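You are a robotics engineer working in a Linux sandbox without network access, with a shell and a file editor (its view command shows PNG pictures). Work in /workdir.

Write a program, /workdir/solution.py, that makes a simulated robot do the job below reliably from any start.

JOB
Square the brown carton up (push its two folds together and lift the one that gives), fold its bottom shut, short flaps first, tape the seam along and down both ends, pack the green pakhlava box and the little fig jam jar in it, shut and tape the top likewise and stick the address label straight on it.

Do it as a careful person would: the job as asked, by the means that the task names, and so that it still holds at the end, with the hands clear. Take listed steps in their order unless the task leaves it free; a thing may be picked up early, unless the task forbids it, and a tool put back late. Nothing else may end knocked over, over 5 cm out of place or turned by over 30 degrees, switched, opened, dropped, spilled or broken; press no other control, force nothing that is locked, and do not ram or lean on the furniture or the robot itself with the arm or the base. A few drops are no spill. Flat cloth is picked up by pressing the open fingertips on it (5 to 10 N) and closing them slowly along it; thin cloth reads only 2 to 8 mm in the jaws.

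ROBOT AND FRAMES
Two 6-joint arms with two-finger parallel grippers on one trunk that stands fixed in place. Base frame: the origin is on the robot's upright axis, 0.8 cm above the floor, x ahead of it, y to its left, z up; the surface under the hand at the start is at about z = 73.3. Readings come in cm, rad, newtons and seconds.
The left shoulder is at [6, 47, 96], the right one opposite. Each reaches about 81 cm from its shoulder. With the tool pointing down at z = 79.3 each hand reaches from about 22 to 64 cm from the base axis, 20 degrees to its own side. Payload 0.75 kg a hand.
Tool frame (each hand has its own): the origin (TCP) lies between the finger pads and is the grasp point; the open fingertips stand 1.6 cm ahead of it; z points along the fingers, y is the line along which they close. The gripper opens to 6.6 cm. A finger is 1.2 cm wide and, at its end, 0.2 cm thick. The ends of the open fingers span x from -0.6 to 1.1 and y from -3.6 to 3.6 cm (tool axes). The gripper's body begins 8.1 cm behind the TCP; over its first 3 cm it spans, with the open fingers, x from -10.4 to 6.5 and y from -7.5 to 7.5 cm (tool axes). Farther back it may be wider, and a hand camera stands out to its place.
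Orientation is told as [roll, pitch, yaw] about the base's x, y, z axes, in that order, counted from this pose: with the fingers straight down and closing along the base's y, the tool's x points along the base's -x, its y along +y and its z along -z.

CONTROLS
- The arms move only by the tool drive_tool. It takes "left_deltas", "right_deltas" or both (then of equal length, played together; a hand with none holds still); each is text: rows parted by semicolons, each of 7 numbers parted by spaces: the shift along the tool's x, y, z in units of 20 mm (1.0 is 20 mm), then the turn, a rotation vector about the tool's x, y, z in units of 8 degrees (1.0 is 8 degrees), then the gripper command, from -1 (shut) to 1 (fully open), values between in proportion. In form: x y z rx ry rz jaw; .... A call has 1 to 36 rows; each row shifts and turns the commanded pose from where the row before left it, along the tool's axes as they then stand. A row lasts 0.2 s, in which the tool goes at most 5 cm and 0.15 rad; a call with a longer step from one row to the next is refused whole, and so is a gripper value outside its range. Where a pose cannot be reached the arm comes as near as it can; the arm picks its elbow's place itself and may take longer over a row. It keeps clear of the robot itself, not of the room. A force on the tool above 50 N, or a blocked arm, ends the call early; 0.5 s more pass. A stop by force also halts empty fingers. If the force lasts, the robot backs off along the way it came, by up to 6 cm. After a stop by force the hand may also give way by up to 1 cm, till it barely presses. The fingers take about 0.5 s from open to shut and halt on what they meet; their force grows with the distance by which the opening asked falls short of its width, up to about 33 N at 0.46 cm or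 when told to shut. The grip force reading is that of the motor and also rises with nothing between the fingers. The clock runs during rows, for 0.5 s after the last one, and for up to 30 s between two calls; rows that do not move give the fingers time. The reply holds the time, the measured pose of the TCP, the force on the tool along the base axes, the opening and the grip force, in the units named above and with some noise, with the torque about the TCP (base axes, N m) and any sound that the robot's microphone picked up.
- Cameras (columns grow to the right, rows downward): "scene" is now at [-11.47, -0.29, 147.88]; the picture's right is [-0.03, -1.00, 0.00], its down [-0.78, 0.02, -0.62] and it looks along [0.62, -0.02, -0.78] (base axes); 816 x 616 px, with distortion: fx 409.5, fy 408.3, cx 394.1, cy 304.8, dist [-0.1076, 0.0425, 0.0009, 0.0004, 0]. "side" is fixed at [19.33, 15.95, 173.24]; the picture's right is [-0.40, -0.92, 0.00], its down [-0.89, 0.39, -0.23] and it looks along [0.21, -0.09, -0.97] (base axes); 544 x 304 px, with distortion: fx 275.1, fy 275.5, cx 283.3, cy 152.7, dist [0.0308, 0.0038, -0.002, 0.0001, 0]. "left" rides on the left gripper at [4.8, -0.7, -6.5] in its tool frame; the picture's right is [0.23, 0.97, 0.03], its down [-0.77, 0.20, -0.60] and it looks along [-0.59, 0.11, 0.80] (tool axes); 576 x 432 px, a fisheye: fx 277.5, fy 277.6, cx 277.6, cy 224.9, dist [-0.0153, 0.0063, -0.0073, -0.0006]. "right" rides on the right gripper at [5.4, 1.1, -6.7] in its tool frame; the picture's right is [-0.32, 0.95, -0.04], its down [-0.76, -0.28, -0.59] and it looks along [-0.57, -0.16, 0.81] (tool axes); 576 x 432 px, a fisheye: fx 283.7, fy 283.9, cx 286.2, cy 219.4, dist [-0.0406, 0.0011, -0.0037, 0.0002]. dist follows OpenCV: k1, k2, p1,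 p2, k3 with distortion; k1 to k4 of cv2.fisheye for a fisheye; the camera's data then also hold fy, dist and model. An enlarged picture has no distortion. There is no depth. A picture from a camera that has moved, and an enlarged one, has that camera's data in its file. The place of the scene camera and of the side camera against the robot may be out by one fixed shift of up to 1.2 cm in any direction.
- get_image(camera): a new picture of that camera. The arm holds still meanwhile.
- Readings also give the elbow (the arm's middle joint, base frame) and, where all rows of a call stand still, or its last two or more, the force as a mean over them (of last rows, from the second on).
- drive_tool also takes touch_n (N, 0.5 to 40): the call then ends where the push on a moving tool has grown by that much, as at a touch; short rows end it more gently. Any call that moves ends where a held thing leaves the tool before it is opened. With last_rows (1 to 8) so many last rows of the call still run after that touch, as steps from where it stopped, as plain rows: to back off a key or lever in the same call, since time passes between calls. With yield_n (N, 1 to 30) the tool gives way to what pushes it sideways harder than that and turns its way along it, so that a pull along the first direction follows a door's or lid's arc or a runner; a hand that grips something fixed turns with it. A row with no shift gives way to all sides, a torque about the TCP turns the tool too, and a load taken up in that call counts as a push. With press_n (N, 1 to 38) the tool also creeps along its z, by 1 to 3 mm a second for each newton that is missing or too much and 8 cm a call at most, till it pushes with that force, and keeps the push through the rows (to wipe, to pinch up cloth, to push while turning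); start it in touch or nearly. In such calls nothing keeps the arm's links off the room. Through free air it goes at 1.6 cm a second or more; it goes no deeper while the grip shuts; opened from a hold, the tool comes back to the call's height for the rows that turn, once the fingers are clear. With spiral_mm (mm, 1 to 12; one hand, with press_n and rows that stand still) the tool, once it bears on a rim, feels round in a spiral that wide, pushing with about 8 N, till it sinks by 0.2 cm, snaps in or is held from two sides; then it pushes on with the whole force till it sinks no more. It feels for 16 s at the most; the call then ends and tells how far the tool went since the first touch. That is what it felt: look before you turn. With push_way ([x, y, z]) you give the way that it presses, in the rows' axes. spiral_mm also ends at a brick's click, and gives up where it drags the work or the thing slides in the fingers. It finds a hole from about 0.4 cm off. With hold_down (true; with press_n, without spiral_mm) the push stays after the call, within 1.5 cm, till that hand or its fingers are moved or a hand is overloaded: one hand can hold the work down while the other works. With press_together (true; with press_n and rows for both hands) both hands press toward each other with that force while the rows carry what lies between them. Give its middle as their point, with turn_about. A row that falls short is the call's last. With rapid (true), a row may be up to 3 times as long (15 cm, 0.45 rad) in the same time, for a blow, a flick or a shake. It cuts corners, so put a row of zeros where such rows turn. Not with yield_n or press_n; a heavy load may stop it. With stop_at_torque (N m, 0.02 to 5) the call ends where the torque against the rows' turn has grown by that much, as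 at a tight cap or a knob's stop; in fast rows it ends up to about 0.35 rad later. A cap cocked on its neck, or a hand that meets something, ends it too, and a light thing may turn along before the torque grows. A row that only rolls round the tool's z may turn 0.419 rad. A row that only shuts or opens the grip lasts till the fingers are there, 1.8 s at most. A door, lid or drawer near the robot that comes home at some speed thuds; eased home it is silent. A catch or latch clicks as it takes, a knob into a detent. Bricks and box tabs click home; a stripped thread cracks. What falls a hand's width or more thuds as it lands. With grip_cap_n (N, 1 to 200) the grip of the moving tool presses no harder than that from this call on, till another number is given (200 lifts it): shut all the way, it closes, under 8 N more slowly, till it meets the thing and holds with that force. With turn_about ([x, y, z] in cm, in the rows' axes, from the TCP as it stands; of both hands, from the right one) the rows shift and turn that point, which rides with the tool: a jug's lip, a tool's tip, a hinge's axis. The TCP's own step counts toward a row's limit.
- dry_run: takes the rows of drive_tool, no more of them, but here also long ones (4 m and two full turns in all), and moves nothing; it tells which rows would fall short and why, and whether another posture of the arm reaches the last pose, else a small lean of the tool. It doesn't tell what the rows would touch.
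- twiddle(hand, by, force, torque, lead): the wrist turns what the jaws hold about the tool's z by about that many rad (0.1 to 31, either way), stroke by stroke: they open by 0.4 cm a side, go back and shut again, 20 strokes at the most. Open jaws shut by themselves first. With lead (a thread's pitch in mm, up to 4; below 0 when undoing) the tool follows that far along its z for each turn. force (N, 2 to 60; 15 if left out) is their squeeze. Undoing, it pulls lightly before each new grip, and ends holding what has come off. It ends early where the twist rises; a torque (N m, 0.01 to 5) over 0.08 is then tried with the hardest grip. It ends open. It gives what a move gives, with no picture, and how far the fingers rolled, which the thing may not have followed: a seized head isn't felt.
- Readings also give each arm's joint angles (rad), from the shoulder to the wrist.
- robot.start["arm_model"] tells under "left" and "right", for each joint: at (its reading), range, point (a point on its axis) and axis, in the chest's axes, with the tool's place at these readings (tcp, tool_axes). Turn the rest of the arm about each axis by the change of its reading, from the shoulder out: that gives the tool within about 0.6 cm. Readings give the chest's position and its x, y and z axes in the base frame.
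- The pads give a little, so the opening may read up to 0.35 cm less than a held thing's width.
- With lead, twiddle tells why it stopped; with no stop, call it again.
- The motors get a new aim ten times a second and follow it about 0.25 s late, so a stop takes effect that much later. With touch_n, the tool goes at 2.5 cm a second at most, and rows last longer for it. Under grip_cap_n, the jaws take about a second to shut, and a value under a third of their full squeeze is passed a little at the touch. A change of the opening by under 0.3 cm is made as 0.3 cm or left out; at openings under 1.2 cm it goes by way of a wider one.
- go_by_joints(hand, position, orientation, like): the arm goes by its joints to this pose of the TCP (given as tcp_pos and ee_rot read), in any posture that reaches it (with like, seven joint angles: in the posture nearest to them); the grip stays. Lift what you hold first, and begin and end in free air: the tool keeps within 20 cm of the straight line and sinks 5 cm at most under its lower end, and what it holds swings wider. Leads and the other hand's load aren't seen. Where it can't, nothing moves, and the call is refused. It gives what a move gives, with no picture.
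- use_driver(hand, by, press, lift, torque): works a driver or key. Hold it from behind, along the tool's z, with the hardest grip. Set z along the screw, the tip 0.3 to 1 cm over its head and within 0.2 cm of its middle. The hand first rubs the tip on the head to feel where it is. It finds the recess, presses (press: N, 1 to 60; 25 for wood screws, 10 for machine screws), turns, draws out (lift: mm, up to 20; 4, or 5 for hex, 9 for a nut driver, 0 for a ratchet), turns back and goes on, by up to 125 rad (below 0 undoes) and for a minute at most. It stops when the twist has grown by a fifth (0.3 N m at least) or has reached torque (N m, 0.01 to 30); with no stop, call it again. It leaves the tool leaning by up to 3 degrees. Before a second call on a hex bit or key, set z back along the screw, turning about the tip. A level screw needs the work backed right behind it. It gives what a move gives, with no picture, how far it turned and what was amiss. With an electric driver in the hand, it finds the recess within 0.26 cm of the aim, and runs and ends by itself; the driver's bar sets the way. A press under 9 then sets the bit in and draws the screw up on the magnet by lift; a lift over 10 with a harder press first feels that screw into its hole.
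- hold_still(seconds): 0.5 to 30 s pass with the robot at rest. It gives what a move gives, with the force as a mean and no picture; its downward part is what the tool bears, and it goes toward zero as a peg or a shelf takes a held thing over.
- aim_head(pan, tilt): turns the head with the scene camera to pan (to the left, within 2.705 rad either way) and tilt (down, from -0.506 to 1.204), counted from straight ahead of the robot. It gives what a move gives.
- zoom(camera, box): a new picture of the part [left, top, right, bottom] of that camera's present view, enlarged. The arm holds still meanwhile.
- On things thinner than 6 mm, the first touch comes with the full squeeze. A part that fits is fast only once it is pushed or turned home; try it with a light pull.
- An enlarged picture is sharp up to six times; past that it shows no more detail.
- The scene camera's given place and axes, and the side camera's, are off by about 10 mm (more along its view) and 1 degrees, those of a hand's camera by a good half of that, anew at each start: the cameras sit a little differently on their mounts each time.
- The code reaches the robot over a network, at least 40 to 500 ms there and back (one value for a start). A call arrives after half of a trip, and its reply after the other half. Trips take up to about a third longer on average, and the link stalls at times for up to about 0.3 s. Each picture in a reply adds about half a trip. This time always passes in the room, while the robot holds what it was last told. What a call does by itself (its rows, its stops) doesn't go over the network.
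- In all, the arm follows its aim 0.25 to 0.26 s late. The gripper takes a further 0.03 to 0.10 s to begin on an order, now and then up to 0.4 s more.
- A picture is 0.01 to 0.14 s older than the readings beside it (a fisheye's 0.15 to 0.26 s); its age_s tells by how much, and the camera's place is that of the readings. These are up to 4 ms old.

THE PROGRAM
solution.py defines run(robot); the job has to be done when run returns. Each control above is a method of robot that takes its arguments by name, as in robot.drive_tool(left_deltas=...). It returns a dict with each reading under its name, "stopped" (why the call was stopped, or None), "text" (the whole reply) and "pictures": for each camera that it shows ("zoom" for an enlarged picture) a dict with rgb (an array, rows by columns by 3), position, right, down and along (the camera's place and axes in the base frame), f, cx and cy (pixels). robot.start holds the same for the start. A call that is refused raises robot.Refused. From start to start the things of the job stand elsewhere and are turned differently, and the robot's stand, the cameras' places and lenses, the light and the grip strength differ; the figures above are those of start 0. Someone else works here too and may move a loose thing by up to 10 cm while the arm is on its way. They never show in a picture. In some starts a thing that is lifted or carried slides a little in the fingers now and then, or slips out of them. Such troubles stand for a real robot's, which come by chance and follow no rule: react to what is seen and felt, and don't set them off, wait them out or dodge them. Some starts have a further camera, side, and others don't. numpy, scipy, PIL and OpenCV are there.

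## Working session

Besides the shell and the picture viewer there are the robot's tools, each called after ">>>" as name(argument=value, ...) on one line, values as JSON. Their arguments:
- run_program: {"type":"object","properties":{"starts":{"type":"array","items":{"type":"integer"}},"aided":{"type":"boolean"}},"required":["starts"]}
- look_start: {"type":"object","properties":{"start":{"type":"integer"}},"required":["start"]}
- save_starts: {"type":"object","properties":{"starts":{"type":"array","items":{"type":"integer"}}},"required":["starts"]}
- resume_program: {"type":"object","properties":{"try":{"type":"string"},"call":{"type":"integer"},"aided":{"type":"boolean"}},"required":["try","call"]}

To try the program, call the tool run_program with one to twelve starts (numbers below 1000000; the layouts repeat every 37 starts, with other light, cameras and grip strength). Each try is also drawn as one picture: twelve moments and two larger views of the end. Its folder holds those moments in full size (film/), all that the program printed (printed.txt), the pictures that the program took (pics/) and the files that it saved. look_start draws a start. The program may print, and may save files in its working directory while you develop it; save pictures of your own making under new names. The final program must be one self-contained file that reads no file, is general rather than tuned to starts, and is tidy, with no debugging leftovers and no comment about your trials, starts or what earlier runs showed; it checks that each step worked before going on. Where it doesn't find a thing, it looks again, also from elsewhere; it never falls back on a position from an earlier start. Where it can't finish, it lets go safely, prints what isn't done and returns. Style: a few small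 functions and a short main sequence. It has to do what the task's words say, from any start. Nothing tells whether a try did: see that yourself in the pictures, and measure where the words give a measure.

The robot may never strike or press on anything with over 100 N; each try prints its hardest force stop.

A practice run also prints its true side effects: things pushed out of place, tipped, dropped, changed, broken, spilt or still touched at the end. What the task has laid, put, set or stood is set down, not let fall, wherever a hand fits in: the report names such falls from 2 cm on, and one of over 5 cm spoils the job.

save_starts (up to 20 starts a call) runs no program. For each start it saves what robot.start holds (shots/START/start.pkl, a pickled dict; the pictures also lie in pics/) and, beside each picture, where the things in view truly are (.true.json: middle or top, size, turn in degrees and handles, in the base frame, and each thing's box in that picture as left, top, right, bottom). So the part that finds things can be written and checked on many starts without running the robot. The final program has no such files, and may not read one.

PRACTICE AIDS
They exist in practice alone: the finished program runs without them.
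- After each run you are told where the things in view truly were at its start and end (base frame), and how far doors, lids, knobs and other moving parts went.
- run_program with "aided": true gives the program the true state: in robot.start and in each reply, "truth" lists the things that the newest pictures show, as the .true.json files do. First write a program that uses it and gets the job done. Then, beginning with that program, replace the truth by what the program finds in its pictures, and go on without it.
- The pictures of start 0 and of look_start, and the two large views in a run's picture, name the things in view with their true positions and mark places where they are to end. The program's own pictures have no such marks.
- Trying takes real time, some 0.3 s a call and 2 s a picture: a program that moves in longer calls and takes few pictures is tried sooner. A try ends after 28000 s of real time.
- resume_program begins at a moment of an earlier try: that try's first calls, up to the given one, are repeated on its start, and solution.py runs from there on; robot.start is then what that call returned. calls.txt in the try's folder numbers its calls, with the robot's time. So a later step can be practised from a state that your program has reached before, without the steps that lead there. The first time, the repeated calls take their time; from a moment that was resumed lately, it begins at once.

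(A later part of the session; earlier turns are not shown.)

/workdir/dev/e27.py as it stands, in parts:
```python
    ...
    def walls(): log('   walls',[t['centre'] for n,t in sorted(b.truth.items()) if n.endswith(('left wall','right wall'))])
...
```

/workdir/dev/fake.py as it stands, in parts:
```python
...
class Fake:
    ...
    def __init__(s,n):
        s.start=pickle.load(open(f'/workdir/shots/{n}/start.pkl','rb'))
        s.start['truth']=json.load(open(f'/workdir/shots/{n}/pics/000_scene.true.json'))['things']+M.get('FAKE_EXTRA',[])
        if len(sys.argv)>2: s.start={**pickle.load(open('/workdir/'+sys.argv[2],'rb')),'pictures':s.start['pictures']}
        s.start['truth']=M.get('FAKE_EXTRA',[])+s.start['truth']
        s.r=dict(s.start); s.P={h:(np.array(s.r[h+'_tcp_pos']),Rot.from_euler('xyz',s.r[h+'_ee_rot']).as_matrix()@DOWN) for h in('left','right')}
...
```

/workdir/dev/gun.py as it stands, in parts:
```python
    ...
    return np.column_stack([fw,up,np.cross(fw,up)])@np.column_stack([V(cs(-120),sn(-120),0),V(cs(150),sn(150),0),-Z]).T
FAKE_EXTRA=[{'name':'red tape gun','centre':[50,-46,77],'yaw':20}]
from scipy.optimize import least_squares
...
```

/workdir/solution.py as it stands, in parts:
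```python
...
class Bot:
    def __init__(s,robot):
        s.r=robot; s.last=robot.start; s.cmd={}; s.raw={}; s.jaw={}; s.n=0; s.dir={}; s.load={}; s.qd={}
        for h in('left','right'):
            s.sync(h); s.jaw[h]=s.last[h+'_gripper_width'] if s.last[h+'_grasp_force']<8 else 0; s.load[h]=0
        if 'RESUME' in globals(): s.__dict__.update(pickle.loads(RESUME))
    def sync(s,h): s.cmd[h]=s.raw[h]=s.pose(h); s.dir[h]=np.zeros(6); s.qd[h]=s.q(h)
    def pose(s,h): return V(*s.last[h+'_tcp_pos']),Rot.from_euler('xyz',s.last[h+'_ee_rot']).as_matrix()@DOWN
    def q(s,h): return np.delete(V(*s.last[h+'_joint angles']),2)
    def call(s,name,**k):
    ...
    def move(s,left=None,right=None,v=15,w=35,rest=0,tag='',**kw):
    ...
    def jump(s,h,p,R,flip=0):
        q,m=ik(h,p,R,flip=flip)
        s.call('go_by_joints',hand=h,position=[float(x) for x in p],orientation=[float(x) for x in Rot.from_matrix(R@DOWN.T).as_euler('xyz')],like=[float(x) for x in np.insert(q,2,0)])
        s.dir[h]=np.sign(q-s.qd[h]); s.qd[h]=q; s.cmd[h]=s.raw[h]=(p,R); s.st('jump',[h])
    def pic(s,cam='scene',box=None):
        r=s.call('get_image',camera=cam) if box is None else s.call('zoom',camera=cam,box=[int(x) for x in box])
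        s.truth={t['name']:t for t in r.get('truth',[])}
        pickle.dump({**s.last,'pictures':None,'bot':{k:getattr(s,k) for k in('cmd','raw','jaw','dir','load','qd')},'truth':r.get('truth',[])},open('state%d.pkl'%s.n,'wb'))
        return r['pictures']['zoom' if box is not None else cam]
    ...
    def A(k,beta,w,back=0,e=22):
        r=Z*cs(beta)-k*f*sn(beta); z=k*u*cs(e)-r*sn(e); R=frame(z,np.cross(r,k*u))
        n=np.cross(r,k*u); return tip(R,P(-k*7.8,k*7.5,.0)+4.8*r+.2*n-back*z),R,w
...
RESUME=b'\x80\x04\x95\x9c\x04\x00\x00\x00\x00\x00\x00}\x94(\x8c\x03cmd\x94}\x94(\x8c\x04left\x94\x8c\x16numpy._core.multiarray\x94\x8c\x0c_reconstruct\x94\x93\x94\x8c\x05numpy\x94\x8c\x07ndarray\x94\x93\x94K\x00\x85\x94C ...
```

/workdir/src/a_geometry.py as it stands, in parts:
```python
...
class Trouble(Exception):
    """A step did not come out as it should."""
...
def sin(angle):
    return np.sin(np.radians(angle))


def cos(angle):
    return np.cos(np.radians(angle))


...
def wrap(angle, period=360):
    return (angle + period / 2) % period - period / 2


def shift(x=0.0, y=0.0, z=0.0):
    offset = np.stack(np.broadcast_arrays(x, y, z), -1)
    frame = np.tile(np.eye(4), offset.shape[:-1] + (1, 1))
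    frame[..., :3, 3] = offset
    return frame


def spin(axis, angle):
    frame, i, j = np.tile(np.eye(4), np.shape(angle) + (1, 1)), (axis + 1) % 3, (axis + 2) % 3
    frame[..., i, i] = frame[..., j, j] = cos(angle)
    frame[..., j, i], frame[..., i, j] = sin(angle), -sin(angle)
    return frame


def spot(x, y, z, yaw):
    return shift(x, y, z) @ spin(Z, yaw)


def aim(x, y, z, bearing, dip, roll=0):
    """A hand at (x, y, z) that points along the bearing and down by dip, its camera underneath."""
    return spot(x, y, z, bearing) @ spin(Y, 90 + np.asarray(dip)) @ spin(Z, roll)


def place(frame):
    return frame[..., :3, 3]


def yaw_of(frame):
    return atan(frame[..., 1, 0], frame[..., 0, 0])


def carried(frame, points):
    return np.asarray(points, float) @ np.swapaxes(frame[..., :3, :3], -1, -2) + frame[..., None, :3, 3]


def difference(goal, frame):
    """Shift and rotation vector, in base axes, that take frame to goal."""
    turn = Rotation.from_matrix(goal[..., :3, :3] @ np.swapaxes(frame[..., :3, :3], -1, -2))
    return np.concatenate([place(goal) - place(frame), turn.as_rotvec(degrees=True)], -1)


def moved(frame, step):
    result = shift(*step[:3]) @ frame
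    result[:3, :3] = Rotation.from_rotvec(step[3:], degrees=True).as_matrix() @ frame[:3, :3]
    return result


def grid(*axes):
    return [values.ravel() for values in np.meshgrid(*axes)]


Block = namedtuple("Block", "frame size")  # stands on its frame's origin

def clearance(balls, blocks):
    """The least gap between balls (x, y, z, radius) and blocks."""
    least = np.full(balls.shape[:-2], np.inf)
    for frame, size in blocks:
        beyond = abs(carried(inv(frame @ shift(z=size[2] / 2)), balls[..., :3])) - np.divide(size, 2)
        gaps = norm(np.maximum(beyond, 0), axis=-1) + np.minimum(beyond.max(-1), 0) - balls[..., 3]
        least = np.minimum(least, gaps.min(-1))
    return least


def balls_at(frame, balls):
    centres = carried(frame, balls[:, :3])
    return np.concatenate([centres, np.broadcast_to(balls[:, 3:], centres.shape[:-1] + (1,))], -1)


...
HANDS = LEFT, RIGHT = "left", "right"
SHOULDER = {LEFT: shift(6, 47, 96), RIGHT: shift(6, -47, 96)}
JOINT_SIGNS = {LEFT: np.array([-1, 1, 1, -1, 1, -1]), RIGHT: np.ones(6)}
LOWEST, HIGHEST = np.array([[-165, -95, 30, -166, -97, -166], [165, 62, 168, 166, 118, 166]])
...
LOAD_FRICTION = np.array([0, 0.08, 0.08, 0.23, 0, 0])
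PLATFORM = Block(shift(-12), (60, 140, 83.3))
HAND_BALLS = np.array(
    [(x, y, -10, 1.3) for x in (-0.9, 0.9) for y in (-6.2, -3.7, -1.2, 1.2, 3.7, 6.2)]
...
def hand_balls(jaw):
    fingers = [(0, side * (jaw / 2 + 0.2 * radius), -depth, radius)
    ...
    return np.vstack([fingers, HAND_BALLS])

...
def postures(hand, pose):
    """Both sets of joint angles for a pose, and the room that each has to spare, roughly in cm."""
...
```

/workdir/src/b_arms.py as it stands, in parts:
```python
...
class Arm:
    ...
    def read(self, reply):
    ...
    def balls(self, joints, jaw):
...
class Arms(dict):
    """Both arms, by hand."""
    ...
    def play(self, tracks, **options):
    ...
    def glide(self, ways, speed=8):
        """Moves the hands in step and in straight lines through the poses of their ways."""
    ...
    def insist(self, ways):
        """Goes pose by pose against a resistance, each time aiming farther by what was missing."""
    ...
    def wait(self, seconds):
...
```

```bash
cd /workdir && cat > src/c_things.py <<'E'
# ------------------------------------------------------------------ the things of the job

BOX, JAR, GUN, LABEL, CARTON = "green pakhlava box", "little fig jam jar", "red tape gun", "address label", "brown carton"
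LONG, SHORT, WALL, FLAP, CARD = 22, 15, 10.1, 7.7, 0.4  # the carton's inner sizes
END, SIDE, FOLD = LONG / 2 + CARD, SHORT / 2 + CARD, (LONG + SHORT) / 2
FLAT, BOTTOM_NEAR, BOTTOM_UP, TOP_NEAR, TOP_UP = range(5)  # the carton's stances, a quarter turn apart
MIDDLE_HEIGHT = [CARD, SIDE, WALL / 2 + FLAP + 0.1, SIDE, WALL / 2 + 0.2]
BOTTOM, TOP = range(2)
SHORT_FLAPS, LONG_FLAPS = slice(0, 2), slice(2, 4)  # of an end's left, right, far and near flap
ROLLER = shift(14.15, -5.05, 2.9)  # in the frame of the gun as it lies, x from its handle forward
GUN_PARTS = [Block(shift(-8.9, -1.75), (13, 2.4, 4.7)), Block(shift(4.3, 0.75), (11, 7.5, 5.8)),
             Block(shift(4.3, 0.75), (7.5, 11, 5.8)), Block(shift(12, -3.5), (7, 6, 5.8))]
GUN_BALLS = np.array([(-13.5, -1.75, 2.9, 2.2), (-9.5, -1.75, 2.9, 2.2), (13.5, -4.3, 2.9, 2.9)]
                     + [(4.3 + 3 * cos(angle), 0.75 + 3 * sin(angle), 2.9, 2.9) for angle in range(0, 360, 60)])
FEEDER = Block(shift(0, 2.6, -7.5), (12, 11.8, 7.5))  # in the frame of the label


def carton_parts(stance, flaps):
    """The corners of the carton's body and flaps, from the table under its middle."""
    if stance == FLAT:
        return [corners((2 * FOLD + CARD, WALL + 2 * FLAP, 1))]
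    parts = [corners((2 * END, 2 * SIDE, WALL)) - (0, 0, WALL / 2)]
    for end, angles in zip((-1, 1), flaps):
        for bearing, angle in zip((180, 0, 90 * end, -90 * end), angles):
            width, reach, hinge = (LONG, SIDE, WALL / 2) if bearing % 180 else (SHORT - 0.7, END, WALL / 2 - CARD)
            frame = spin(Z, bearing) @ shift(reach - CARD, 0, hinge) @ spin(Y, -angle) @ shift(CARD / 2)
            parts.append(carried(frame, corners((CARD, width, FLAP))) * (1, 1, end))
    return carried(shift(z=MIDDLE_HEIGHT[stance]) @ spin(X, -90 * stance), parts)


def corners(size):
    return np.column_stack(grid((-0.5, 0.5), (-0.5, 0.5), (0, 1))) * size


class Job:
    """The robot and all that is known of the work."""

    def __init__(self, robot):
        self.robot, self.arms = robot, Arms(robot)
        self.table = 74  # to within a cm or two, until it is measured
        self.things, self.limits = {}, []
        self.carton, self.stance, self.flaps = None, FLAT, np.zeros((2, 4))
        self.work_spot = self.pack_spot = self.gun_home = None

    @property
    def rim(self):
        """The carton's frame at the upper edge of its walls."""
        return self.carton @ shift(z=MIDDLE_HEIGHT[self.stance] + WALL / 2)

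    @property
    def upper_flaps(self):
        return self.flaps[TOP if self.stance == TOP_UP else BOTTOM]

    def blocks(self, *names):
        found = []
        for name in names:
            if name == CARTON and self.carton is not None:
                extent = abs(np.vstack(carton_parts(self.stance, self.flaps))).max(0)
                found.append(Block(self.carton, extent * (2, 2, 1)))
            elif name in self.things:
                thing = self.things[name]
                parts = {GUN: GUN_PARTS, LABEL: [FEEDER, Block(shift(), thing.size)]}.get(name, [Block(shift(), thing.size)])
                found += [Block(thing.frame @ part.frame, part.size) for part in parts]
        return found

    def travel(self, ways):
        room = [Block(shift(), (300, 300, self.table)), PLATFORM, *BODY, *self.limits]
        self.arms.travel(ways, room + self.blocks(CARTON, *self.things))


E
python3 - <<'E'
s=open('/workdir/src/a_geometry.py').read()
s=s.replace("HAND_BALLS = np.array(","BODY = [Block(shift(6, 47), (20, 20, 100)), Block(shift(6, -47), (20, 20, 100)), Block(shift(-18), (20, 30, 160))]\nHAND_BALLS = np.array(")
open('/workdir/src/a_geometry.py','w').write(s)
E
cat > src/e_steps.py <<'E'
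# ------------------------------------------------------------------ where the hands go, in the things' own frames
# k is 1 for the left hand or the far side and -1 for the right hand or the near side.

SIDES = {LEFT: 1, RIGHT: -1}
DOWN = np.array([0, 0, -1])
GUN_GRIP = aim(-3.5, -1.75, 0.85, 0, 69, 180)
LABEL_SEAT = spot(0, 3.3, CARD, -90)


def inward(k, x, y, z, dip):
    return aim(x, y, z, 90 - 90 * k, dip)


def above(poses, height):
    """The poses, led by one that much over the first."""
    poses = np.reshape(poses, (-1, 4, 4))
    return np.concatenate([shift(z=height) @ poses[:1], poses])


def pair(frame, poses_of, jaw=None):
    return {hand: Way(frame @ poses_of(k), jaw) for hand, k in SIDES.items()}


def at_fold(k, x, z, dip):
    return inward(k, x, 0, z, dip) @ shift(0.5)


def at_lying_flap(angle):
    bearing = np.interp(angle, [0, 90, 130], [170, 135, 112])
    return aim(END - 0.2 - 5 * sin(angle), CARD - WALL / 2 - 5 * cos(angle), 8, bearing, 25)


def at_end_wall(k, yaw, turned, gap=0):
    """Shut fingertips on an end wall; only a nearly level hand touches it with its pads."""
    return aim(-k * (END + gap), 0, 0, 90 - 90 * k - np.clip(yaw + 77, -17, 17), 11, k * (45 - turned))


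def at_short_flap(k, angle):
    return inward(k, k * (6 * sin(angle) - END), 0, 6 * cos(angle) - 0.2, 52)


def at_long_flap(k, angle):
    return inward(k, -5.5 - k / 2, k * (SIDE + 0.2 - 5.8 * sin(angle)), 0.6 + 5.8 * cos(angle), 50)


def inside_long_flap(k, angle):
    return inward(k, -4.5, k * (SHORT / 2 - 0.2 - 5.8 * sin(angle)), 5.8 * cos(angle), 54)


def pinching_long_flap(k, angle, back=0):
    return shift(0, k * SHORT / 2) @ spin(X, k * np.asarray(angle)) @ aim(-7.8, k * CARD / 2, 4.8, 0, 22) @ shift(z=-np.asarray(back))


def on_short_flaps(height, y=0):
    """The open right hand with a finger on each short flap."""
    return shift(-5 + 0.8 * np.maximum(0, height - 3.5), y, height - 0.6) @ spin(X, 10) @ aim(0, 0, 0, 180, 67, 90) @ shift(y=-3.6)


ON_SEAM, BESIDE_SEAM = aim(-8, 0, 0.6, 0, 48), aim(-7, 6.2, 0.7, -50, 40)
# The roller's way: x, z, the gun's forward lean and the downward push.
TAPE_START = [(17, 2, 0, 0), (16, -5, -25, 0), (10.6, -5, -25, 0), (10.6, 0.8, -25, 0), (9, 1, -10, 6), (2.5, 1, 0, 6)]
TAPE_FINISH = [(-10, 1, 5, 6), (-13.5, 1, 18, 2), (-14, -1, 31, 0), (-10.6, -1, 31, 0), (-10.6, -5.3, 31, 0)]
TAPE_TEAR = [(-18, -3, 5, 0), (-22, -2, -10, 0), (-24, -1, -17, 0), (-26, 0, -24, 0), (-28, 1, -30, 0)]


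def gun_at(stations):
    x, z, lean = np.transpose(stations)[:3]
    return shift(x, 0, z) @ spin(X, 90) @ spin(Z, lean - 60) @ inv(ROLLER)


def item_grip(name, height):
    return aim(0.3, 0, height - 1.7, 0, 87) if name == BOX else aim(0.5, 0, height - 2.1, 0, 65)


def item_seat(name, length):
    return shift((1 if name == JAR else -1) * ((LONG - length) / 2 - 1.2), 0, 2 * CARD)


# ------------------------------------------------------------------ choosing among places


def room(hand, frames, poses, blocks=(), jaw=0):
    """For each frame, the least reach or clearance that the hand has to spare at the poses in it."""
    poses = frames[:, None] @ poses
    reach = postures(hand, poses)[1].max(0)
    return (np.minimum(reach, clearance(balls_at(poses, hand_balls(jaw)), blocks)) if blocks else reach).min(1)


def roomiest(*rooms):
    return np.exp(-np.array(rooms)).sum(0).argmin()


def tumbling_room(hand, frames, blocks):
    poses = shift(z=SIDE - 0.5) @ at_end_wall(SIDES[hand], yaw_of(frames)[:, None], *grid((0, 90), (0, 2.5)))
    return room(hand, frames, poses, [PLATFORM, *blocks])


def choose_spots(job):
    """Finds where the carton can stand so that both hands manage every step, and where to pack it."""
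    x, y, yaw, nearer = grid(np.arange(34, 47, 1.5), np.arange(-24, -3, 2), np.arange(-68, -49, 3), np.arange(0, 15, 2))
    spots, items = spot(x, y, job.table, yaw), job.blocks(BOX, JAR, LABEL)
    packs, rooms = spots @ shift(-nearer), [x - place(job.carton)[X] + 8]
    for stance in (BOTTOM_UP, TOP_UP):
        rims = spots @ shift(z=MIDDLE_HEIGHT[stance] + WALL / 2)
        rooms += [room(LEFT, rims, [BESIDE_SEAM, shift(z=4) @ at_long_flap(1, 10), at_short_flap(1, 110)]),
                  room(RIGHT, rims, gun_at(TAPE_FINISH[2:]))]
    outline = np.array([(a * END, b * SIDE, 3, 0) for a, b in zip(*grid((-1, -0.5, 0.5, 1), (-1, -0.5, 0, 0.5, 1)))])
    rooms += [tumbling_room(LEFT, spots, items), tumbling_room(RIGHT, spots, []),
              tumbling_room(RIGHT, spots, job.blocks(GUN)) + 5, clearance(balls_at(spots, outline), job.blocks(GUN)),
              clearance(balls_at(packs, outline), [PLATFORM, *items]), 7 - nearer / 3,
              room(LEFT, packs, item_seat(BOX, job.things[BOX].size[X]) @ item_grip(BOX, job.things[BOX].size[Z]))]
    best = roomiest(*rooms)
    job.work_spot, job.pack_spot = spots[best], packs[best]


# ------------------------------------------------------------------ the steps


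def park(job, *hands):
    job.travel({hand: Way(aim(42, 34 * SIDES[hand] - 4, job.table + 32, -20 * SIDES[hand], 45)) for hand in hands or HANDS})


def rise(job, height, *hands, back=0):
    job.arms.glide({hand: Way(shift(z=height) @ job.arms[hand].at @ shift(z=-back)) for hand in hands or HANDS}, speed=10)


def close_in(job, name, ways_for):
    """Takes the hands to the start of their ways at a thing, following it if it has been moved meanwhile."""
    frame = find(job, name)
    for _ in range(4):
        ways = ways_for(frame)
        job.travel(ways)
        before, frame = frame, find(job, name)
        change = difference(frame, before)
        if norm(change[:3]) < 1.2 and norm(change[3:]) < 6:
            return {hand: way._replace(poses=frame @ inv(before) @ way.poses) for hand, way in ways.items()}
    raise Trouble(f"the {name} does not stay in its place")


def square_up(job):
    """Pushes the flat carton's folds together and lifts the one that gives."""
    def to_folds(flat):
        gaps, dips = np.arange(1.5, 4.1, 0.5), np.arange(67, 92, 4)
        blocks = job.blocks(*job.things)
        gap = gaps[roomiest(room(LEFT, flat @ at_fold(1, -FOLD - gaps, 0.3, 67), shift(), blocks, 3), gaps)]
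        dip = dips[roomiest(room(RIGHT, flat @ at_fold(-1, FOLD + 1.5, 0.3, dips), shift(), blocks, 3), (120 - dips) / 12)]
        return pair(flat, lambda k: above(at_fold(1, -FOLD - gap, 0, 67) if k > 0 else at_fold(-1, FOLD + 1.5, 0.3, dip), 9), 3)

    arms = job.arms
    arms.glide(close_in(job, CARTON, to_folds))
    flat = job.carton
    stop = place(inv(flat) @ arms[LEFT].pose @ shift(-0.5))[X]
    arms.move(RIGHT, flat @ at_fold(-1, stop + 2 * FOLD - 0.5, 0.6, 66), speed=4)
    drifts = np.arange(0, 13)
    tubes = flat @ shift(stop + LONG / 2 + drifts)
    drift = drifts[roomiest(*(tumbling_room(hand, tubes, job.blocks(*job.things)) for hand in HANDS),
                            room(LEFT, tubes, aim(-7, 0, 2 * SIDE + 4, 0, 48)), 7 - drifts / 4)]
    for angles, speed in (([2, 2, 8, 14, 20], 3), ([30, 40, 50, 60, 70, 80, 92], 6)):
        foot = stop + drift * (1 - cos(angles))
        diagonal = np.column_stack([LONG + SHORT * cos(angles), np.zeros(len(angles)), SHORT * sin(angles)])
        push = diagonal @ flat[:3, :3].T * (np.interp(angles, [2, 8, 20, 40], [18, 14, 5, 1]) / norm(diagonal, axis=1))[:, None]
        late = np.interp(angles, [20, 70], [0, 1])
        arms.glide({LEFT: Way(flat @ at_fold(1, foot, 0.1 + 0.7 * late, 67 - 3 * late), None, 0.55 * push),
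                    RIGHT: Way(flat @ at_fold(-1, foot + diagonal[:, X], 0.3 + diagonal[:, Z], 66 - 26 * late), None, -push)}, speed)
    job.carton, job.stance = flat @ shift(stop + LONG / 2 + drift + CARD), BOTTOM_NEAR


def lock_square(job):
    """The left hand holds the tube square while the right one folds a short bottom flap in, which keeps it so."""
    arms, top = job.arms, 2 * SIDE
    arms.move(LEFT, job.carton @ aim([-END - 2, -END - 3, -7], 0, [7, top + 3, top + 3], 0, [62, 50, 48]), [3, 6, 6], speed=16)
    arms.move(LEFT, job.carton @ aim(-7, 0, top + 0.3, 0, 48), push=12 * DOWN, speed=6)
    arms.move(RIGHT, job.carton @ inward(-1, END + 5, 0, top + 1, 40), 0, speed=12)
    arc = find(job, CARTON) @ at_lying_flap(np.array([-35, *range(0, 131, 10)]))
    job.travel({RIGHT: Way(above(arc, 2), 0)})
    arms.move(RIGHT, arc, speed=6)
    arms.wait(4)
    arms.move(RIGHT, arc[-2::-2], speed=10)
    job.flaps[BOTTOM, 1] = 70
    rise(job, 4, LEFT, back=5)
    find(job, CARTON)


def tumble(job):
    """Lifts the carton by its end walls, turns it a quarter over and sets it down on the work spot."""
    def clamp(frames, turned, gap, force):
        return {hand: Way(frames @ at_end_wall(k, yaw_of(frames), turned, gap), 0, k * force * frames[..., :3, X])
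                for hand, k in SIDES.items()}

    arms, offset = job.arms, 0 if job.stance == BOTTOM_NEAR else 2.45
    before, after = (place(shift(z=MIDDLE_HEIGHT[stance]) @ spin(X, -90 * stance) @ shift(z=offset))
                     for stance in (job.stance, job.stance + 1))
    close_in(job, CARTON, lambda carton: clamp(carton @ shift(*before) @ shift(z=[5, 5, 5]), np.array([0, 45, 90]), 3, 0))
    start, goal = job.carton @ shift(*before), job.work_spot @ shift(z=after[Z] - 1)
    arms.glide(clamp(start, 0, 2, 0), speed=10)
    arms.glide(clamp(start @ shift(z=[0, 0]), 0, np.array([0.3, 0]), np.array([[0], [10]])), speed=4)
    turned = np.arange(0, 91, 15)
    swing = np.array([moved(start, part * difference(goal, start)) for part in turned / 90])
    place(swing)[:, Z] = job.table + before[Z] * cos(turned) + after[Z] * sin(turned) + 2
    arms.glide(clamp(swing, turned, 0, 10), speed=5)
    arms.glide(clamp(goal, 90, 0, 10), speed=4)
    arms.glide(clamp(goal @ shift(z=[0.3, 6]), 90, np.array([2, 3]), 0), speed=7)
    job.carton, job.stance = job.work_spot @ shift(0, -after[Y]), job.stance + 1
    find(job, CARTON)


def fold_short_flaps(job):
    """Both hands push at once, so that the carton stays put; a hand whose flap is in already steadies the wall."""
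    arms, ahead = job.arms, job.upper_flaps[1] > job.upper_flaps[0] + 30
    close_in(job, CARTON, lambda _: pair(job.rim, lambda k: above(at_short_flap(k, np.array([-25, 50, 110])), 4), 0))
    rim = job.rim
    arms.glide(pair(rim, lambda k: at_short_flap(k, -20)))
    if ahead:
        arms.move(RIGHT, rim @ inward(-1, [END + 2, END + 0.4], 0, -1.5, 52))
        arms.insist({LEFT: Way(rim @ at_short_flap(1, np.array([15, 35, 55, 70])))})
        arms.move(RIGHT, rim @ [inward(-1, END + 1.5, 0, 0, 52), at_short_flap(-1, 0), at_short_flap(-1, 45)], speed=12)
    arms.insist(pair(rim, lambda k: at_short_flap(k, np.array([15, 35, 55, 75, 95, 112, 112][3 * ahead:]))))
    arms.wait(6)
    arms.glide(pair(rim, lambda k: [at_short_flap(k, 85), at_short_flap(k, 50), shift(-3 * k, 0, 7) @ at_short_flap(k, 45)]))
    job.upper_flaps[SHORT_FLAPS] = 70
    find(job, CARTON)


def crease_long_flap(job, k):
    """The left hand turns a long flap in by its edge; for the first, the right hand holds the short flaps down."""
    arms, index = job.arms, 2 if k > 0 else 3
    rest = job.upper_flaps[index]
    aside = np.interp(rest, [-15, 0], [0, 1.2])

    def to_flap(_):
        ways = {LEFT: Way(job.rim @ pinching_long_flap(k, [rest, rest, 35, 75], [6, 0, 0, 0]), 5)}
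        return {RIGHT: Way(job.rim @ on_short_flaps(np.array([12, 3, 0]), aside), WIDE_OPEN), **ways} if k > 0 else ways

    ways, rim = close_in(job, CARTON, to_flap), job.rim
    if k > 0:
        arms.glide({RIGHT: ways[RIGHT]}, speed=7)
    arms.move(LEFT, ways[LEFT].poses[:2])
    arms.grip(LEFT, 0)
    arms.move(LEFT, rim @ pinching_long_flap(k, np.linspace(rest, 35, 6)), speed=4)
    if k > 0:
        arms.move(RIGHT, rim @ on_short_flaps(12, aside))
    arms.move(LEFT, rim @ pinching_long_flap(k, [45, 55, 65, 75]), speed=4)
    arms.wait(4)
    arms.move(LEFT, rim @ pinching_long_flap(k, [60, 45, 45, 45, 45], [0, 0, 0, 0, 7]), [0, 0, 2, 2, 2])
    job.upper_flaps[index], job.upper_flaps[SHORT_FLAPS] = 40, 88


def shut_long_flaps(job):
    """Presses both long flaps flat and leaves the left hand on the seam."""
    arms = job.arms
    close_in(job, CARTON, lambda _: pair(job.rim, lambda k: above(at_long_flap(k, np.array([15, 90])), 3), 0))
    rim = job.rim
    arms.glide(pair(rim, lambda k: at_long_flap(k, 20)))
    arms.insist(pair(rim, lambda k: at_long_flap(k, np.array([45, 60, 75, 88, 88]))))
    arms.wait(6)
    arms.glide(pair(rim, lambda k: [at_long_flap(k, 55), inward(k, -5.5 - 2.5 * k, 3 * k, 8, 50)]), speed=7)
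    job.upper_flaps[LONG_FLAPS] = 52
    arms.move(RIGHT, rim @ inward(-1, END + 3, 0, 12, 50), speed=17)
    find(job, CARTON)
    arms.move(LEFT, job.rim @ shift(z=7) @ ON_SEAM, WIDE_OPEN)
    arms.move(LEFT, job.rim @ ON_SEAM, push=14 * DOWN, speed=6)
    job.upper_flaps[:] = 90


def take_gun(job):
    arms = job.arms
    ways = close_in(job, GUN, lambda gun: {RIGHT: Way(gun @ GUN_GRIP @ shift(z=[-9, 0]), 5.5)})
    if job.gun_home is None:
        job.gun_home = job.things[GUN]
    arms.glide(ways, speed=7)
    if not 1.5 < arms.grip(RIGHT, 0) < 3:
        raise Trouble("the fingers missed the tape gun's handle")
    del job.things[GUN]
    arms[RIGHT].load, arms[RIGHT].cargo = 0.55, balls_at(inv(GUN_GRIP), GUN_BALLS)
    rise(job, 10, RIGHT)


def lay_gun_down(job):
    """Back where it lay; as long as the carton is still to be turned, far enough aside for that."""
    arms, frame = job.arms, job.gun_home.frame
    for aside in (0, 2, 4, 6, 8):
        job.things[GUN] = job.gun_home._replace(frame=shift(y=-aside) @ frame)
        if job.stance == TOP_UP or tumbling_room(RIGHT, job.work_spot[None], job.blocks(GUN)) > min(
                1.5, tumbling_room(RIGHT, job.work_spot[None], [])[0] - 0.1):
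            break
    gun = job.things.pop(GUN)
    poses = shift(z=[10, 0.2]) @ gun.frame @ GUN_GRIP
    job.travel({RIGHT: Way(poses)})
    arms.move(RIGHT, poses)
    arms[RIGHT].load, arms[RIGHT].cargo = 0, np.empty((0, 4))
    arms.grip(RIGHT, 5)
    job.things[GUN] = gun
    rise(job, 0, RIGHT, back=10)


def tape_seam(job):
    """Up the right end wall, along the seam and down the left end wall, where the tape is torn off."""
    def roll(stations):
        arms.move(RIGHT, rim @ gun_at(stations) @ grip, push=np.array(stations)[:, 3:] * DOWN, speed=4.5)

    arms = job.arms
    take_gun(job)
    find(job, CARTON)
    rim = job.rim
    job.travel({RIGHT: Way(rim @ gun_at(TAPE_START + TAPE_FINISH) @ GUN_GRIP)})
    grip, arms.heard = grip_on(job, GUN, GUN_GRIP), ""
    roll(TAPE_START)
    arms.move(LEFT, rim @ [shift(-3, 0, 5) @ ON_SEAM, shift(z=4) @ BESIDE_SEAM, BESIDE_SEAM], [5, 0, 0], np.outer([0, 0, 9], DOWN))
    roll(TAPE_FINISH)
    for station in TAPE_TEAR:
        if "snap" not in arms.heard:
            roll([station])
    taped = "rip" in arms.heard and "snap" in arms.heard
    arms.move(RIGHT, rim @ gun_at([(-20, 6, -20), (0, 7, -10)]) @ grip, speed=15)
    rise(job, 4, LEFT, back=5)
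    lay_gun_down(job)
    find(job, CARTON)
    if not taped:
        raise Trouble("no tape was heard to run out and tear off")


def shut_and_tape(job):
    fold_short_flaps(job)
    crease_long_flap(job, 1)
    crease_long_flap(job, -1)
    shut_long_flaps(job)
    tape_seam(job)


def spread_long_flaps(job):
    """Bends the long top flaps outward to make way for the hand."""
    arms = job.arms
    arms.glide(close_in(job, CARTON, lambda _: pair(job.rim, lambda k: above(inside_long_flap(k, 20), 6), 0)))
    arms.insist(pair(job.rim, lambda k: inside_long_flap(k, np.array([-10, -20, -30, -38]))))
    arms.wait(4)
    arms.glide(pair(job.rim, lambda k: above(inside_long_flap(k, 0), 6)[::-1]))
    job.upper_flaps[LONG_FLAPS] = -16


def slide_to(job, goal):
    """Pushes the carton along its length with the open fingers of one hand."""
    distance = place(inv(job.carton) @ goal)[X]
    if abs(distance) > 1.5:
        hand = LEFT if distance > 0 else RIGHT
        k = SIDES[hand]
        wall = -k * (END + 0.4)
        poses = inward(k, [wall - 3 * k, wall - 1.5 * k, wall + distance, wall + distance - 3 * k], 0, [12, 5, 5, 12], 42)
        job.arms.glide(close_in(job, CARTON, lambda carton: {hand: Way(carton @ poses, WIDE_OPEN)}), speed=6)
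        job.carton = job.carton @ shift(distance)


def take_item(job, name):
    """One finger goes down beside the thing and feels up to it; then the hand rights itself and the other passes it."""
    def to_item(frame):
        _, width, height = job.things[name].size
        turn, side = grid((0, 180) if name == BOX else np.arange(0, 360, 15), (-1, 1))
        finger = shift(y=side * WIDE_OPEN / 2)[:, None]
        gaps, tilts = np.array([1.2, 1.2, 0, 0, (WIDE_OPEN - width) / 2]), np.array([22, 22, 22, 0, 0])
        grip = item_grip(name, height)
        pivots = shift(0, side[:, None] * (width / 2 + gaps), place(grip)[Z] + np.array([7, 0, 0, 0, 0]))
        poses = frame @ spin(Z, turn)[:, None] @ pivots @ spin(X, -side[:, None] * tilts) @ shift(z=-place(grip)[Z]) @ inv(finger) @ grip
        others = [PLATFORM, *BODY, *job.blocks(CARTON, *set(job.things) - {name})]
        twist = abs(postures(LEFT, poses[:, -1])[0][0][:, [3, 5]]).sum(1)
        best = roomiest(*(room(LEFT, poses[:, i], shift(), others, WIDE_OPEN) for i in range(5)), 4 - twist / 40)
        return {LEFT: Way(poses[best], WIDE_OPEN)}

    arms = job.arms
    arms.glide(close_in(job, name, to_item), speed=5)
    size = job.things[name].size
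    if abs(arms.grip(LEFT, 0, 8 if name == BOX else 20) - size[Y]) > 0.9:
        raise Trouble(f"the fingers missed the {name}")
    del job.things[name]
    ends = np.array([(x * (size[X] - size[Y]) / 2, 0, size[Z] / 2, 3.3) for x in (-1, 0, 1)])
    arms[LEFT].load, arms[LEFT].cargo = 0.15, balls_at(inv(item_grip(name, size[Z])), ends)
    rise(job, 9, LEFT)
    return size


def pack(job, name):
    arms = job.arms
    size = take_item(job, name)
    lead = np.array([1, 1, 0, 0]) * (2 if name == BOX else -1.5)
    poses = shift(lead, 0, [20, 11, 7, 0]) @ item_seat(name, size[X]) @ item_grip(name, size[Z])
    ways = close_in(job, CARTON, lambda carton: {LEFT: Way(carton @ poses)})
    arms.glide(ways, speed=6)
    arms[LEFT].load, arms[LEFT].cargo = 0, np.empty((0, 4))
    arms.grip(LEFT, WIDE_OPEN)
    arms.move(LEFT, ways[LEFT].poses[::-1])


def stick_label(job):
    """The left hand draws the label off its feeder and lays it on; the right one presses it down and wipes it flat."""
    def to_label(label):
        grips = aim(-2.2, -4.4, 0, np.arange(30, 61, 5), 22, -90)
        best = roomiest(room(LEFT, label @ grips, shift(z=[0, -5]), job.blocks(CARTON), 3),
                        room(LEFT, job.rim @ LABEL_SEAT @ grips, shift()), np.linspace(5, 3, len(grips)))
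        back = shift(*-5 * grips[best, :2, Z])
        return {LEFT: Way(label @ above([back, shift()], 5) @ grips[best], 3)}

    arms = job.arms
    ways = close_in(job, LABEL, to_label)
    label = job.things[LABEL].frame
    grip = inv(label) @ ways[LEFT].poses[-1]
    arms.glide(ways, speed=6)
    arms.grip(LEFT, 0)
    arms.move(LEFT, label @ shift(0, [-3, -11, -11], [0.5, 3, 12]) @ grip, speed=5)
    arms[LEFT].cargo = balls_at(inv(grip), np.array([(0, 0, 0, 4), (0, 3, -1, 4)]))
    presser = aim([2, 2, -5], 3.3, [5, 0.6, 0.6], 130, 65)
    close_in(job, CARTON, lambda _: {LEFT: Way(job.rim @ shift(z=[10, 0]) @ LABEL_SEAT @ grip),
                                     RIGHT: Way(job.rim @ shift(13, 0, 4) @ presser[0], 3)})
    seat = job.rim @ LABEL_SEAT
    arms.move(LEFT, shift(z=3.5) @ seat @ grip)
    grip = grip_on(job, LABEL, grip)
    arms.move(LEFT, shift(z=[3.5, 0.4]) @ seat @ grip, speed=3)
    arms.move(RIGHT, job.rim @ presser[:2], push=np.outer([0, 4], DOWN))
    arms.move(LEFT, shift(z=0.9) @ seat @ grip @ shift(z=[0, 0, 0, 0, -7]), 1.3, speed=3)
    arms[LEFT].cargo = np.empty((0, 4))
    arms.move(RIGHT, job.rim @ presser[2], push=4 * DOWN, speed=5)
    rise(job, 6, back=3)


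def run(robot):
    job = Job(robot)
    for name, step in STEPS:
        step(job)


STEPS = [("survey", lambda job: survey(job)), ("spots", choose_spots), ("square", square_up), ("lock", lock_square), ("t1", tumble),
         ("bshort", fold_short_flaps), ("bfar", lambda job: crease_long_flap(job, 1)), ("bnear", lambda job: crease_long_flap(job, -1)),
         ("blong", shut_long_flaps), ("btape", tape_seam), ("t2", tumble), ("t3", tumble), ("slide", lambda job: slide_to(job, job.pack_spot)),
         ("spread", spread_long_flaps), ("park", park), ("box", lambda job: pack(job, BOX)), ("jar", lambda job: pack(job, JAR)),
         ("back", lambda job: slide_to(job, job.work_spot)),
         ("tshort", fold_short_flaps), ("tfar", lambda job: crease_long_flap(job, 1)), ("tnear", lambda job: crease_long_flap(job, -1)),
         ("tlong", shut_long_flaps), ("ttape", tape_seam), ("label", stick_label), ("end", park)]
E
cat > src/d_vision.py <<'E'
# ------------------------------------------------------------------ seeing


def project(picture, points):
    view = (np.asarray(points, float) - picture["position"]) @ np.transpose([picture[axis] for axis in ("right", "down", "along")])
    flat = view[..., :2] / view[..., 2:]
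    k1, k2 = picture.get("dist", (0, 0))[:2]
    square = (flat ** 2).sum(-1, keepdims=True)
    return flat * (1 + k1 * square + k2 * square ** 2) * (picture["f"], picture.get("fy", picture["f"])) + (picture["cx"], picture["cy"])


def zoom(job, point, half):
    wide = job.wide
    reach = half * wide["f"] / np.dot(np.subtract(point, wide["position"]), wide["along"]) * np.array([1, 0.75])
    middle = np.clip(project(wide, point), reach, wide["rgb"].shape[1::-1] - reach - 1)
    return job.robot.zoom(camera="scene", box=[int(v) for v in (*middle - reach, *middle + reach)])


E
cat > src/z_dev.py <<'E'


# ======================= DEV HOOK =======================
import pickle, traceback, time
np.set_printoptions(precision=1, suppress=True, linewidth=200)
_LOG = open('log.txt', 'w'); _REC = open('rec.pkl', 'wb'); _N = [CALL0, 0.0, '']
def log(*a): print(*a, file=_LOG, flush=True)
def F(v, n=1): return ','.join('%.*f' % (n, x) for x in v)
def FF(T): return F(place(T)) + '/%.0f' % yaw_of(T)
class Spy:
    def __init__(s, r): s.r = r; s.start = r.start; s.Refused = r.Refused; s.truth = {}
    def __getattr__(s, name):
        def f(**k):
            r = getattr(s.r, name)(**k); _N[0] += 1; _N[1] = r.get('clock', _N[1]); s.last = r
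            if r.get('pictures') and name in ('zoom', 'get_image'): s.truth = {t['name']: t for t in r.get('truth', [])}; s.pic = r['pictures'].get('zoom' if name == 'zoom' else k['camera'])
            return r
        return f
_call = Arms.call
def call(self, control, **k):
    try: _call(self, control, **k)
    finally:
        r = self.robot.last
        who = [f for f in traceback.extract_stack() if f.name not in ('call', 'play', 'glide', 'move', 'run', '<lambda>', 'wait', 'attempt')][-1]
        hs = [h for h in HANDS if h + '_deltas' in k or k.get('hand') == h]
        extra = [l for l in r['text'].split('\n') if not l.startswith(('clock', 'left_', 'right_', 'left joints', 'right joints', 'chest', 'head', 'stops so'))]
        log('  .', _N[0], '%s:%d' % (who.name, who.lineno), *['%s e=%s r%.0f F=%s w%.1f' % (h[0], F(place(self[h].at - self[h].pose)), norm(difference(self[h].at, self[h].pose)[3:]), F(r[h + '_ft_force'], 0), self[h].opening) for h in hs], *([] if FAKE else extra))
Arms.call = call
def true_carton(job):
    T = job.robot.truth; c = T.get(CARTON)
    if not c: return None
    st = job.stance; yaw = wrap(c['yaw'] + 70, 180) - 70
    th = [t['now'] for n, t in T.items() if n.endswith(('left wall', 'right wall'))] + [180 - t['now'] for n, t in T.items() if n.endswith('back wall')] + [88]
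    return spot(*c['centre'][:2], job.table, yaw) @ shift(7.5 * cos(th[0]), {2: 7.7, 4: -7.7}.get(st, 0))
def true_text(job):
    T = job.robot.truth; c = T.get(CARTON, {})
    return 'z%.1f tilt %s ' % (c.get('centre', [0, 0, 0])[2] - job.table, c.get('tilt')) + ' '.join(sorted(''.join(w[0] for w in n.split()[2:4])[::-1] + '=%d' % t['now'] for n, t in T.items() if t.get('now') and 'back wall' not in n))
def record(job, kind, **extra):
    if FAKE: return
    cv2.imwrite('v%03d.jpg' % _N[0], np.ascontiguousarray(job.robot.pic['rgb'][..., ::-1]), [cv2.IMWRITE_JPEG_QUALITY, 98, cv2.IMWRITE_JPEG_SAMPLING_FACTOR, cv2.IMWRITE_JPEG_SAMPLING_FACTOR_444])
    pickle.dump(dict(n=_N[0], kind=kind, step=_N[2], pic={k: v for k, v in job.robot.pic.items() if k != 'rgb'}, truth=job.robot.truth, state=snapshot(job), **extra), _REC); _REC.flush()
def plain(v):
    if isinstance(v, Block): return ('B', v.frame, v.size)
    if isinstance(v, dict): return {k: plain(x) for k, x in v.items() if k != 'rgb'}
    if isinstance(v, list): return [plain(x) for x in v]
    return v
def rich(v):
    if isinstance(v, tuple) and len(v) == 3 and isinstance(v[0], str): return Block(*v[1:])
    if isinstance(v, dict): return {k: rich(x) for k, x in v.items()}
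    if isinstance(v, list): return [rich(x) for x in v]
    return v
def snapshot(job): return plain(dict(job={k: v for k, v in vars(job).items() if k not in ('robot', 'arms')}, arms={h: vars(a) for h, a in job.arms.items()}))
def find(job, name):
    if name == CARTON:
        zoom(job, place(job.carton) + (0, 0, MIDDLE_HEIGHT[job.stance]), 30); record(job, name)
        if FAKE and job.stance: return job.carton
        before, job.carton = job.carton, true_carton(job)
        log(' ', _N[0], 'CARTON', FF(job.carton), 'd', FF(inv(before) @ job.carton), true_text(job))
        return job.carton
    zoom(job, place(job.things[name].frame), 26 if name == GUN else 19); record(job, name)
    if not (FAKE and job.stance):
        t = job.robot.truth[name]
        job.things[name] = Block(spot(*t['centre'][:2], t['centre'][2] if name == LABEL else job.table, t['yaw']), np.array(t['size']))
        log(' ', _N[0], name, FF(job.things[name].frame), t['tilt'])
    return job.things[name].frame
def grip_on(job, name, grip):
    arm = job.arms[RIGHT if name == GUN else LEFT]; G0 = arm.at @ inv(grip)
    zoom(job, place(G0), 22 if name == GUN else 14); record(job, 'held ' + name, grip=grip)
    t = job.robot.truth.get(name)
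    if FAKE or not t: return grip
    if name == LABEL:
        log('  label in hand', FF(G0), t['centre'], t['yaw'], t['tilt']); return grip
    def G(r): T = moved(G0, np.r_[0, 0, 0, r]); T[:3, 3] = t['centre']; return T @ shift(z=-2.9)
    T = G(least_squares(lambda r: np.r_[(carried(G(r), [(-9.35, -1.78, 2.9)])[0] - t['handles'][0]) / .05, (np.degrees(np.arccos(G(r)[2, 2])) - t['tilt']) / .3, r * .002], np.zeros(3)).x)
    log('  gun: roller off', F(place(inv(job.rim) @ T @ ROLLER) - place(inv(job.rim) @ G0 @ ROLLER)), 'grip', F(place(inv(T) @ arm.at)))
    return inv(T) @ arm.at
def survey(job):
    job.arms.call('aim_head', pan=-0.1, tilt=0.9); park(job)
    job.wide = job.robot.get_image(camera='scene')['pictures']['scene']; record(job, 'wide'); T = job.robot.truth
    job.table = T[CARTON]['foot_top_z'][0]; job.carton = flat = true_carton(job)
    job.limits = [Block(shift(place(flat)[0] + 44, place(flat)[1] + 7), (40, 50, 125))]
    for name in (BOX, JAR, LABEL, GUN):
        job.things[name] = Block(shift(*T[name]['centre']) if name in T else shift(6, -40) @ flat, None); find(job, name)
    eye = np.array(job.wide['position'])
    def show(k, p, h, dip): return aim(*p + (eye - p) * h / (eye - p)[2], -65 * k, dip)
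    for x, y, h, dip in ((-10, 6, 24, 45), (-13, -7, 12, 55), (-9, 6, 4, 50), (0, 0, 9, 60)):
        P = {hand: show(k, place(flat @ shift(k * x, y)) if x else place(job.things[LABEL].frame if k > 0 else job.things[GUN].frame @ shift(4.3, .75, 5.8)), h, dip) for hand, k in SIDES.items()}
        job.travel({hand: Way(P[hand], 0) for hand in HANDS})
        for hand in HANDS: zoom(job, place(job.arms[hand].at), 12); record(job, 'tip', hand=hand)
def run(robot):
    job = Job(Spy(robot)); names = [n for n, _ in STEPS]; first = 0
    if RESUME:
        s = rich(pickle.loads(RESUME)); vars(job).update(s['job']); first = names.index(FROM)
        job.wide['rgb'] = np.zeros((616, 816, 3), np.uint8)
        for h in HANDS: vars(job.arms[h]).update(s['arms'][h]); job.arms[h].read(robot.start)
    try:
        for name, step in STEPS[first:]:
            _N[2] = name; log('STEP', name, _N[0], 't=%.0f' % _N[1]); pickle.dump((_N[0], snapshot(job)), open('at_%s.pkl' % name, 'wb'))
            if name == UNTIL: break
            step(job)
            if name == 'spots': log('  work', FF(job.work_spot), 'pack', FF(job.pack_spot))
        log('DONE', _N[0], 't=%.0f' % _N[1])
    except Exception as e:
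        log('FAILED', _N[2], repr(e), [(f.name, f.lineno) for f in traceback.extract_tb(e.__traceback__)[1:]])
    if not FAKE:
        zoom(job, place(job.carton) + (0, 0, 8), 30); record(job, 'end'); log('  END', true_text(job), [(n[:12], t['centre'], t['yaw'], t['tilt']) for n, t in job.robot.truth.items() if n in (BOX, JAR, LABEL)])
E
cat > build.py <<'E'
"""build.py [final] | [fake] [until=STEP] [from=RUN:STEP]"""
import sys,glob,pickle
a=dict((x.split('=')+[''])[:2] for x in sys.argv[1:])
src=''.join(open(f).read() for f in sorted(glob.glob('/workdir/src/[a-y]_*.py')))
if 'final' not in a:
    res,frm,n=None,None,0
    if 'from' in a:
        run,frm=a['from'].split(':'); d=glob.glob(f'/workdir/runs/{run}*')[0]; n,s=pickle.load(open(f'{d}/at_{frm}.pkl','rb')); res=pickle.dumps(s); print('resume',d.split('/')[-1],'call',n)
    src+=f"\nFAKE={'fake' in a}; UNTIL={a.get('until')!r}; FROM={frm!r}; CALL0={n}; OPT={a!r}\nRESUME={res!r}\n"+open('/workdir/src/z_dev.py').read()
open('/tmp/fake_solution.py' if 'fake' in a else '/workdir/solution.py','w').write(src)
E
cat > dev/fake2.py <<'E'
"""python3 dev/fake2.py START...: kinematic stand-in for /tmp/fake_solution.py"""
import sys,os,pickle,json,runpy,time,numpy as np
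from scipy.spatial.transform import Rotation as Rot
os.system('python3 /workdir/build.py fake')
GUNS=json.load(open('/workdir/dev/guns.json'))
class Fake:
    class Refused(Exception): pass
    def __init__(s,n,M):
        s.M=M; s.start=pickle.load(open(f'/workdir/shots/{n}/start.pkl','rb')); T={}
        for c in('left','right','side','scene'): T.update({x['name']:x for x in json.load(open(f'/workdir/shots/{n}/pics/000_{c}.true.json'))['things']})
        g=GUNS[str(n)]; T['red tape gun']=dict(name='red tape gun',centre=g[:2]+[77],yaw=g[2],tilt=0,size=[30.7,12.5,5.8])
        s.truth=list(T.values()); s.r={**s.start,'text':''}; s.A={h:M['Arm'](h,s.start) for h in('left','right')}
    def put(s,h):
        M=s.M;a=s.A[h]
        s.r.update({h+'_tcp_pos':list(a.sent[:3,3]),h+'_ee_rot':list(Rot.from_matrix((a.sent@M['spin'](1,180))[:3,:3]).as_euler('xyz')),h+'_joint angles':list(np.insert(np.radians(a.joints)*M['JOINT_SIGNS'][h],2,0))})
    def drive_tool(s,left_deltas=None,right_deltas=None,grip_cap_n=None):
        M=s.M
        for h,d in(('left',left_deltas),('right',right_deltas)):
            if not d: continue
            b=s.arms[h]; a=s.A[h]; a.sent=b.pose@M['shift'](z=-1.6); a.joints=b.joints; s.put(h); rows=d.split(';')
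            if max(np.linalg.norm(np.array(r.split(),float)[3:6])*8 for r in rows[-1:])>8.45: M['log']('CLIPPED ROW')
            s.r[h+'_gripper_width']=max(b.jaw,{8:5.5,20:5.4}.get(grip_cap_n,2.2 if h=='right' else 0))
        s.r['clock']+=.2*len(rows)+.8
        return dict(s.r)
    def hold_still(s,seconds): s.r['clock']+=seconds; return dict(s.r)
    def get_image(s,camera): return s.zoom(camera,0)
    def zoom(s,camera,box): return {'pictures':{'zoom':s.start['pictures'][camera],**s.start['pictures']},'truth':s.truth}
    def __getattr__(s,n): return lambda **k:dict(s.r)
for n in sys.argv[1:]:
    d=f'/tmp/fake/{n}'; os.makedirs(d,exist_ok=True); os.chdir(d); M={}; exec(compile(open('/tmp/fake_solution.py').read(),'sol','exec'),M)
    f=Fake(n,M); J=M['Job']; init=J.__init__; worst={}
    def hook(job,robot):
        init(job,robot); f.arms=job.arms; play=job.arms.play
        def spy(tracks,**k):
            for h,t in tracks.items():
                q=np.array([x[0] for x in t]); B=job.arms[h].balls(q,t[-1][1])
                for nm,bl in [(x[:5],job.blocks(x)) for x in job.things]+[('body',[M['PLATFORM'],*M['BODY']]),('limit',job.limits)]:
                    c=M['clearance'](B,bl).min() if bl and bl[0].size is not None else 9
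                    st=M['_N'][2]
                    if c<.3 and (nm,st) not in(('green','box'),('littl','jar'),('addre','label'),('red t','btape'),('red t','ttape')): worst[st,h[0],nm]=min(round(c,1),worst.get((st,h[0],nm),9))
                m=np.minimum(q-M['LOWEST'],M['HIGHEST']-q).min(0)
                if m.min()<.5: worst[M['_N'][2],h[0],'q%d'%m.argmin()]=0
            play(tracks,**k)
        job.arms.play=spy
    J.__init__=hook; t=time.time(); M['run'](f)
    print(n,'cpu %.0f'%(time.time()-t),' | '.join(l.strip()[:260] for l in open('log.txt') if l.startswith(('FAILED','DONE','  work','CLIP'))),' '.join('%s.%s.%s=%g'%(*k,v) for k,v in worst.items()))
E
python3 - <<'E'
# rough gun poses for the stand-in, from the start pictures (red parts)
import cv2,numpy as np,pickle,json
G={}
for n in range(20):
    s=pickle.load(open(f'/workdir/shots/{n}/start.pkl','rb')); c=s['pictures']['scene']; im=c['rgb'].astype(float)
    m=((im[...,0]>2.2*im[...,1])&(im[...,0]>90)&(im[...,1]<1.6*im[...,2]+12)).astype(np.uint8); m[:,:400]=0
    k,l,st,ce=cv2.connectedComponentsWithStats(cv2.morphologyEx(m,cv2.MORPH_OPEN,np.ones((3,3))))
    P=[]
    for i in np.argsort(-st[1:,4])[:2]+1:
        v,u=np.nonzero(l==i); xy=cv2.undistortPoints(np.c_[u,v].astype(float)[:,None],np.array([[c['f'],0,c['cx']],[0,c['fy'],c['cy']],[0,0,1]]),np.array(c['dist']))[:,0]
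        d=np.c_[xy,np.ones(len(xy))]@np.array([c['right'],c['down'],c['along']]); p=(c['position']+d*((78.7-c['position'][2])/d[:,2:]))[:,:2]
        P.append((np.linalg.eigvalsh(np.cov(p.T))[0],p.mean(0)))
    P.sort(key=lambda a:a[0]); h,r=P[0][1],P[1][1]; a=np.arctan2(*(r-h)[::-1])-np.arctan2(2.5,13.2)
    ce=r-np.array([[np.cos(a),-np.sin(a)],[np.sin(a),np.cos(a)]])@[4.3,.75]; G[n]=[round(ce[0],1),round(ce[1],1),round(np.degrees(a))]
print(G); json.dump(G,open('/workdir/dev/guns.json','w'))
E
python3 dev/fake2.py 0 3
```

```text
{0: [np.float64(49.9), np.float64(-41.5), 3], 1: [np.float64(56.0), np.float64(-44.9), -27], 2: [np.float64(50.1), np.float64(-37.9), -6], 3: [np.float64(49.2), np.float64(-47.5), 26], 4: [np.float64(56.1), np.float64(-48.0), 12], 5: [np.float64(49.8), np.float64(-51.0), 76], 6: [np.float64(65.8), np.float64(-47.0), 7], 7: [np.float64(54.9), np.float64(-42.9), 36], 8: [np.float64(44.5), np.float64(-41.9), 43], 9: [np.float64(46.4), np.float64(-41.1), -21], 10: [np.float64(56.6), np.float64(-43.1), 21], 11: [np.float64(49.1), np.float64(-41.3), -39], 12: [np.float64(49.5), np.float64(-39.3), -11], 13: [np.float64(58.2), np.float64(-50.5), -18], 14: [np.float64(53.9), np.float64(-48.9), 60], 15: [np.float64(54.4), np.float64(-42.0), 37], 16: [np.float64(39.9), np.float64(-58.1), 52], 17: [np.float64(46.2), np.float64(-41.3), -35], 18: [np.float64(51.4), np.float64(-43.6), -148], 19: [np.float64(48.7), np.float64(-37.1), -9]}
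0 cpu 4 work 34.0,-18.0,73.2/-68 pack 30.3,-8.7,73.2/-68 | FAILED btape Trouble('no tape was heard to run out and tear off') [('tape_seam', 781)] square.r.red t=-0.9 btape.r.q5=0
3 cpu 4 work 34.0,-18.0,74.2/-68 pack 30.3,-8.7,74.2/-68 | FAILED btape Trouble('no tape was heard to run out and tear off') [('tape_seam', 781)] square.r.red t=0.1 bfar.l.q5=0
```

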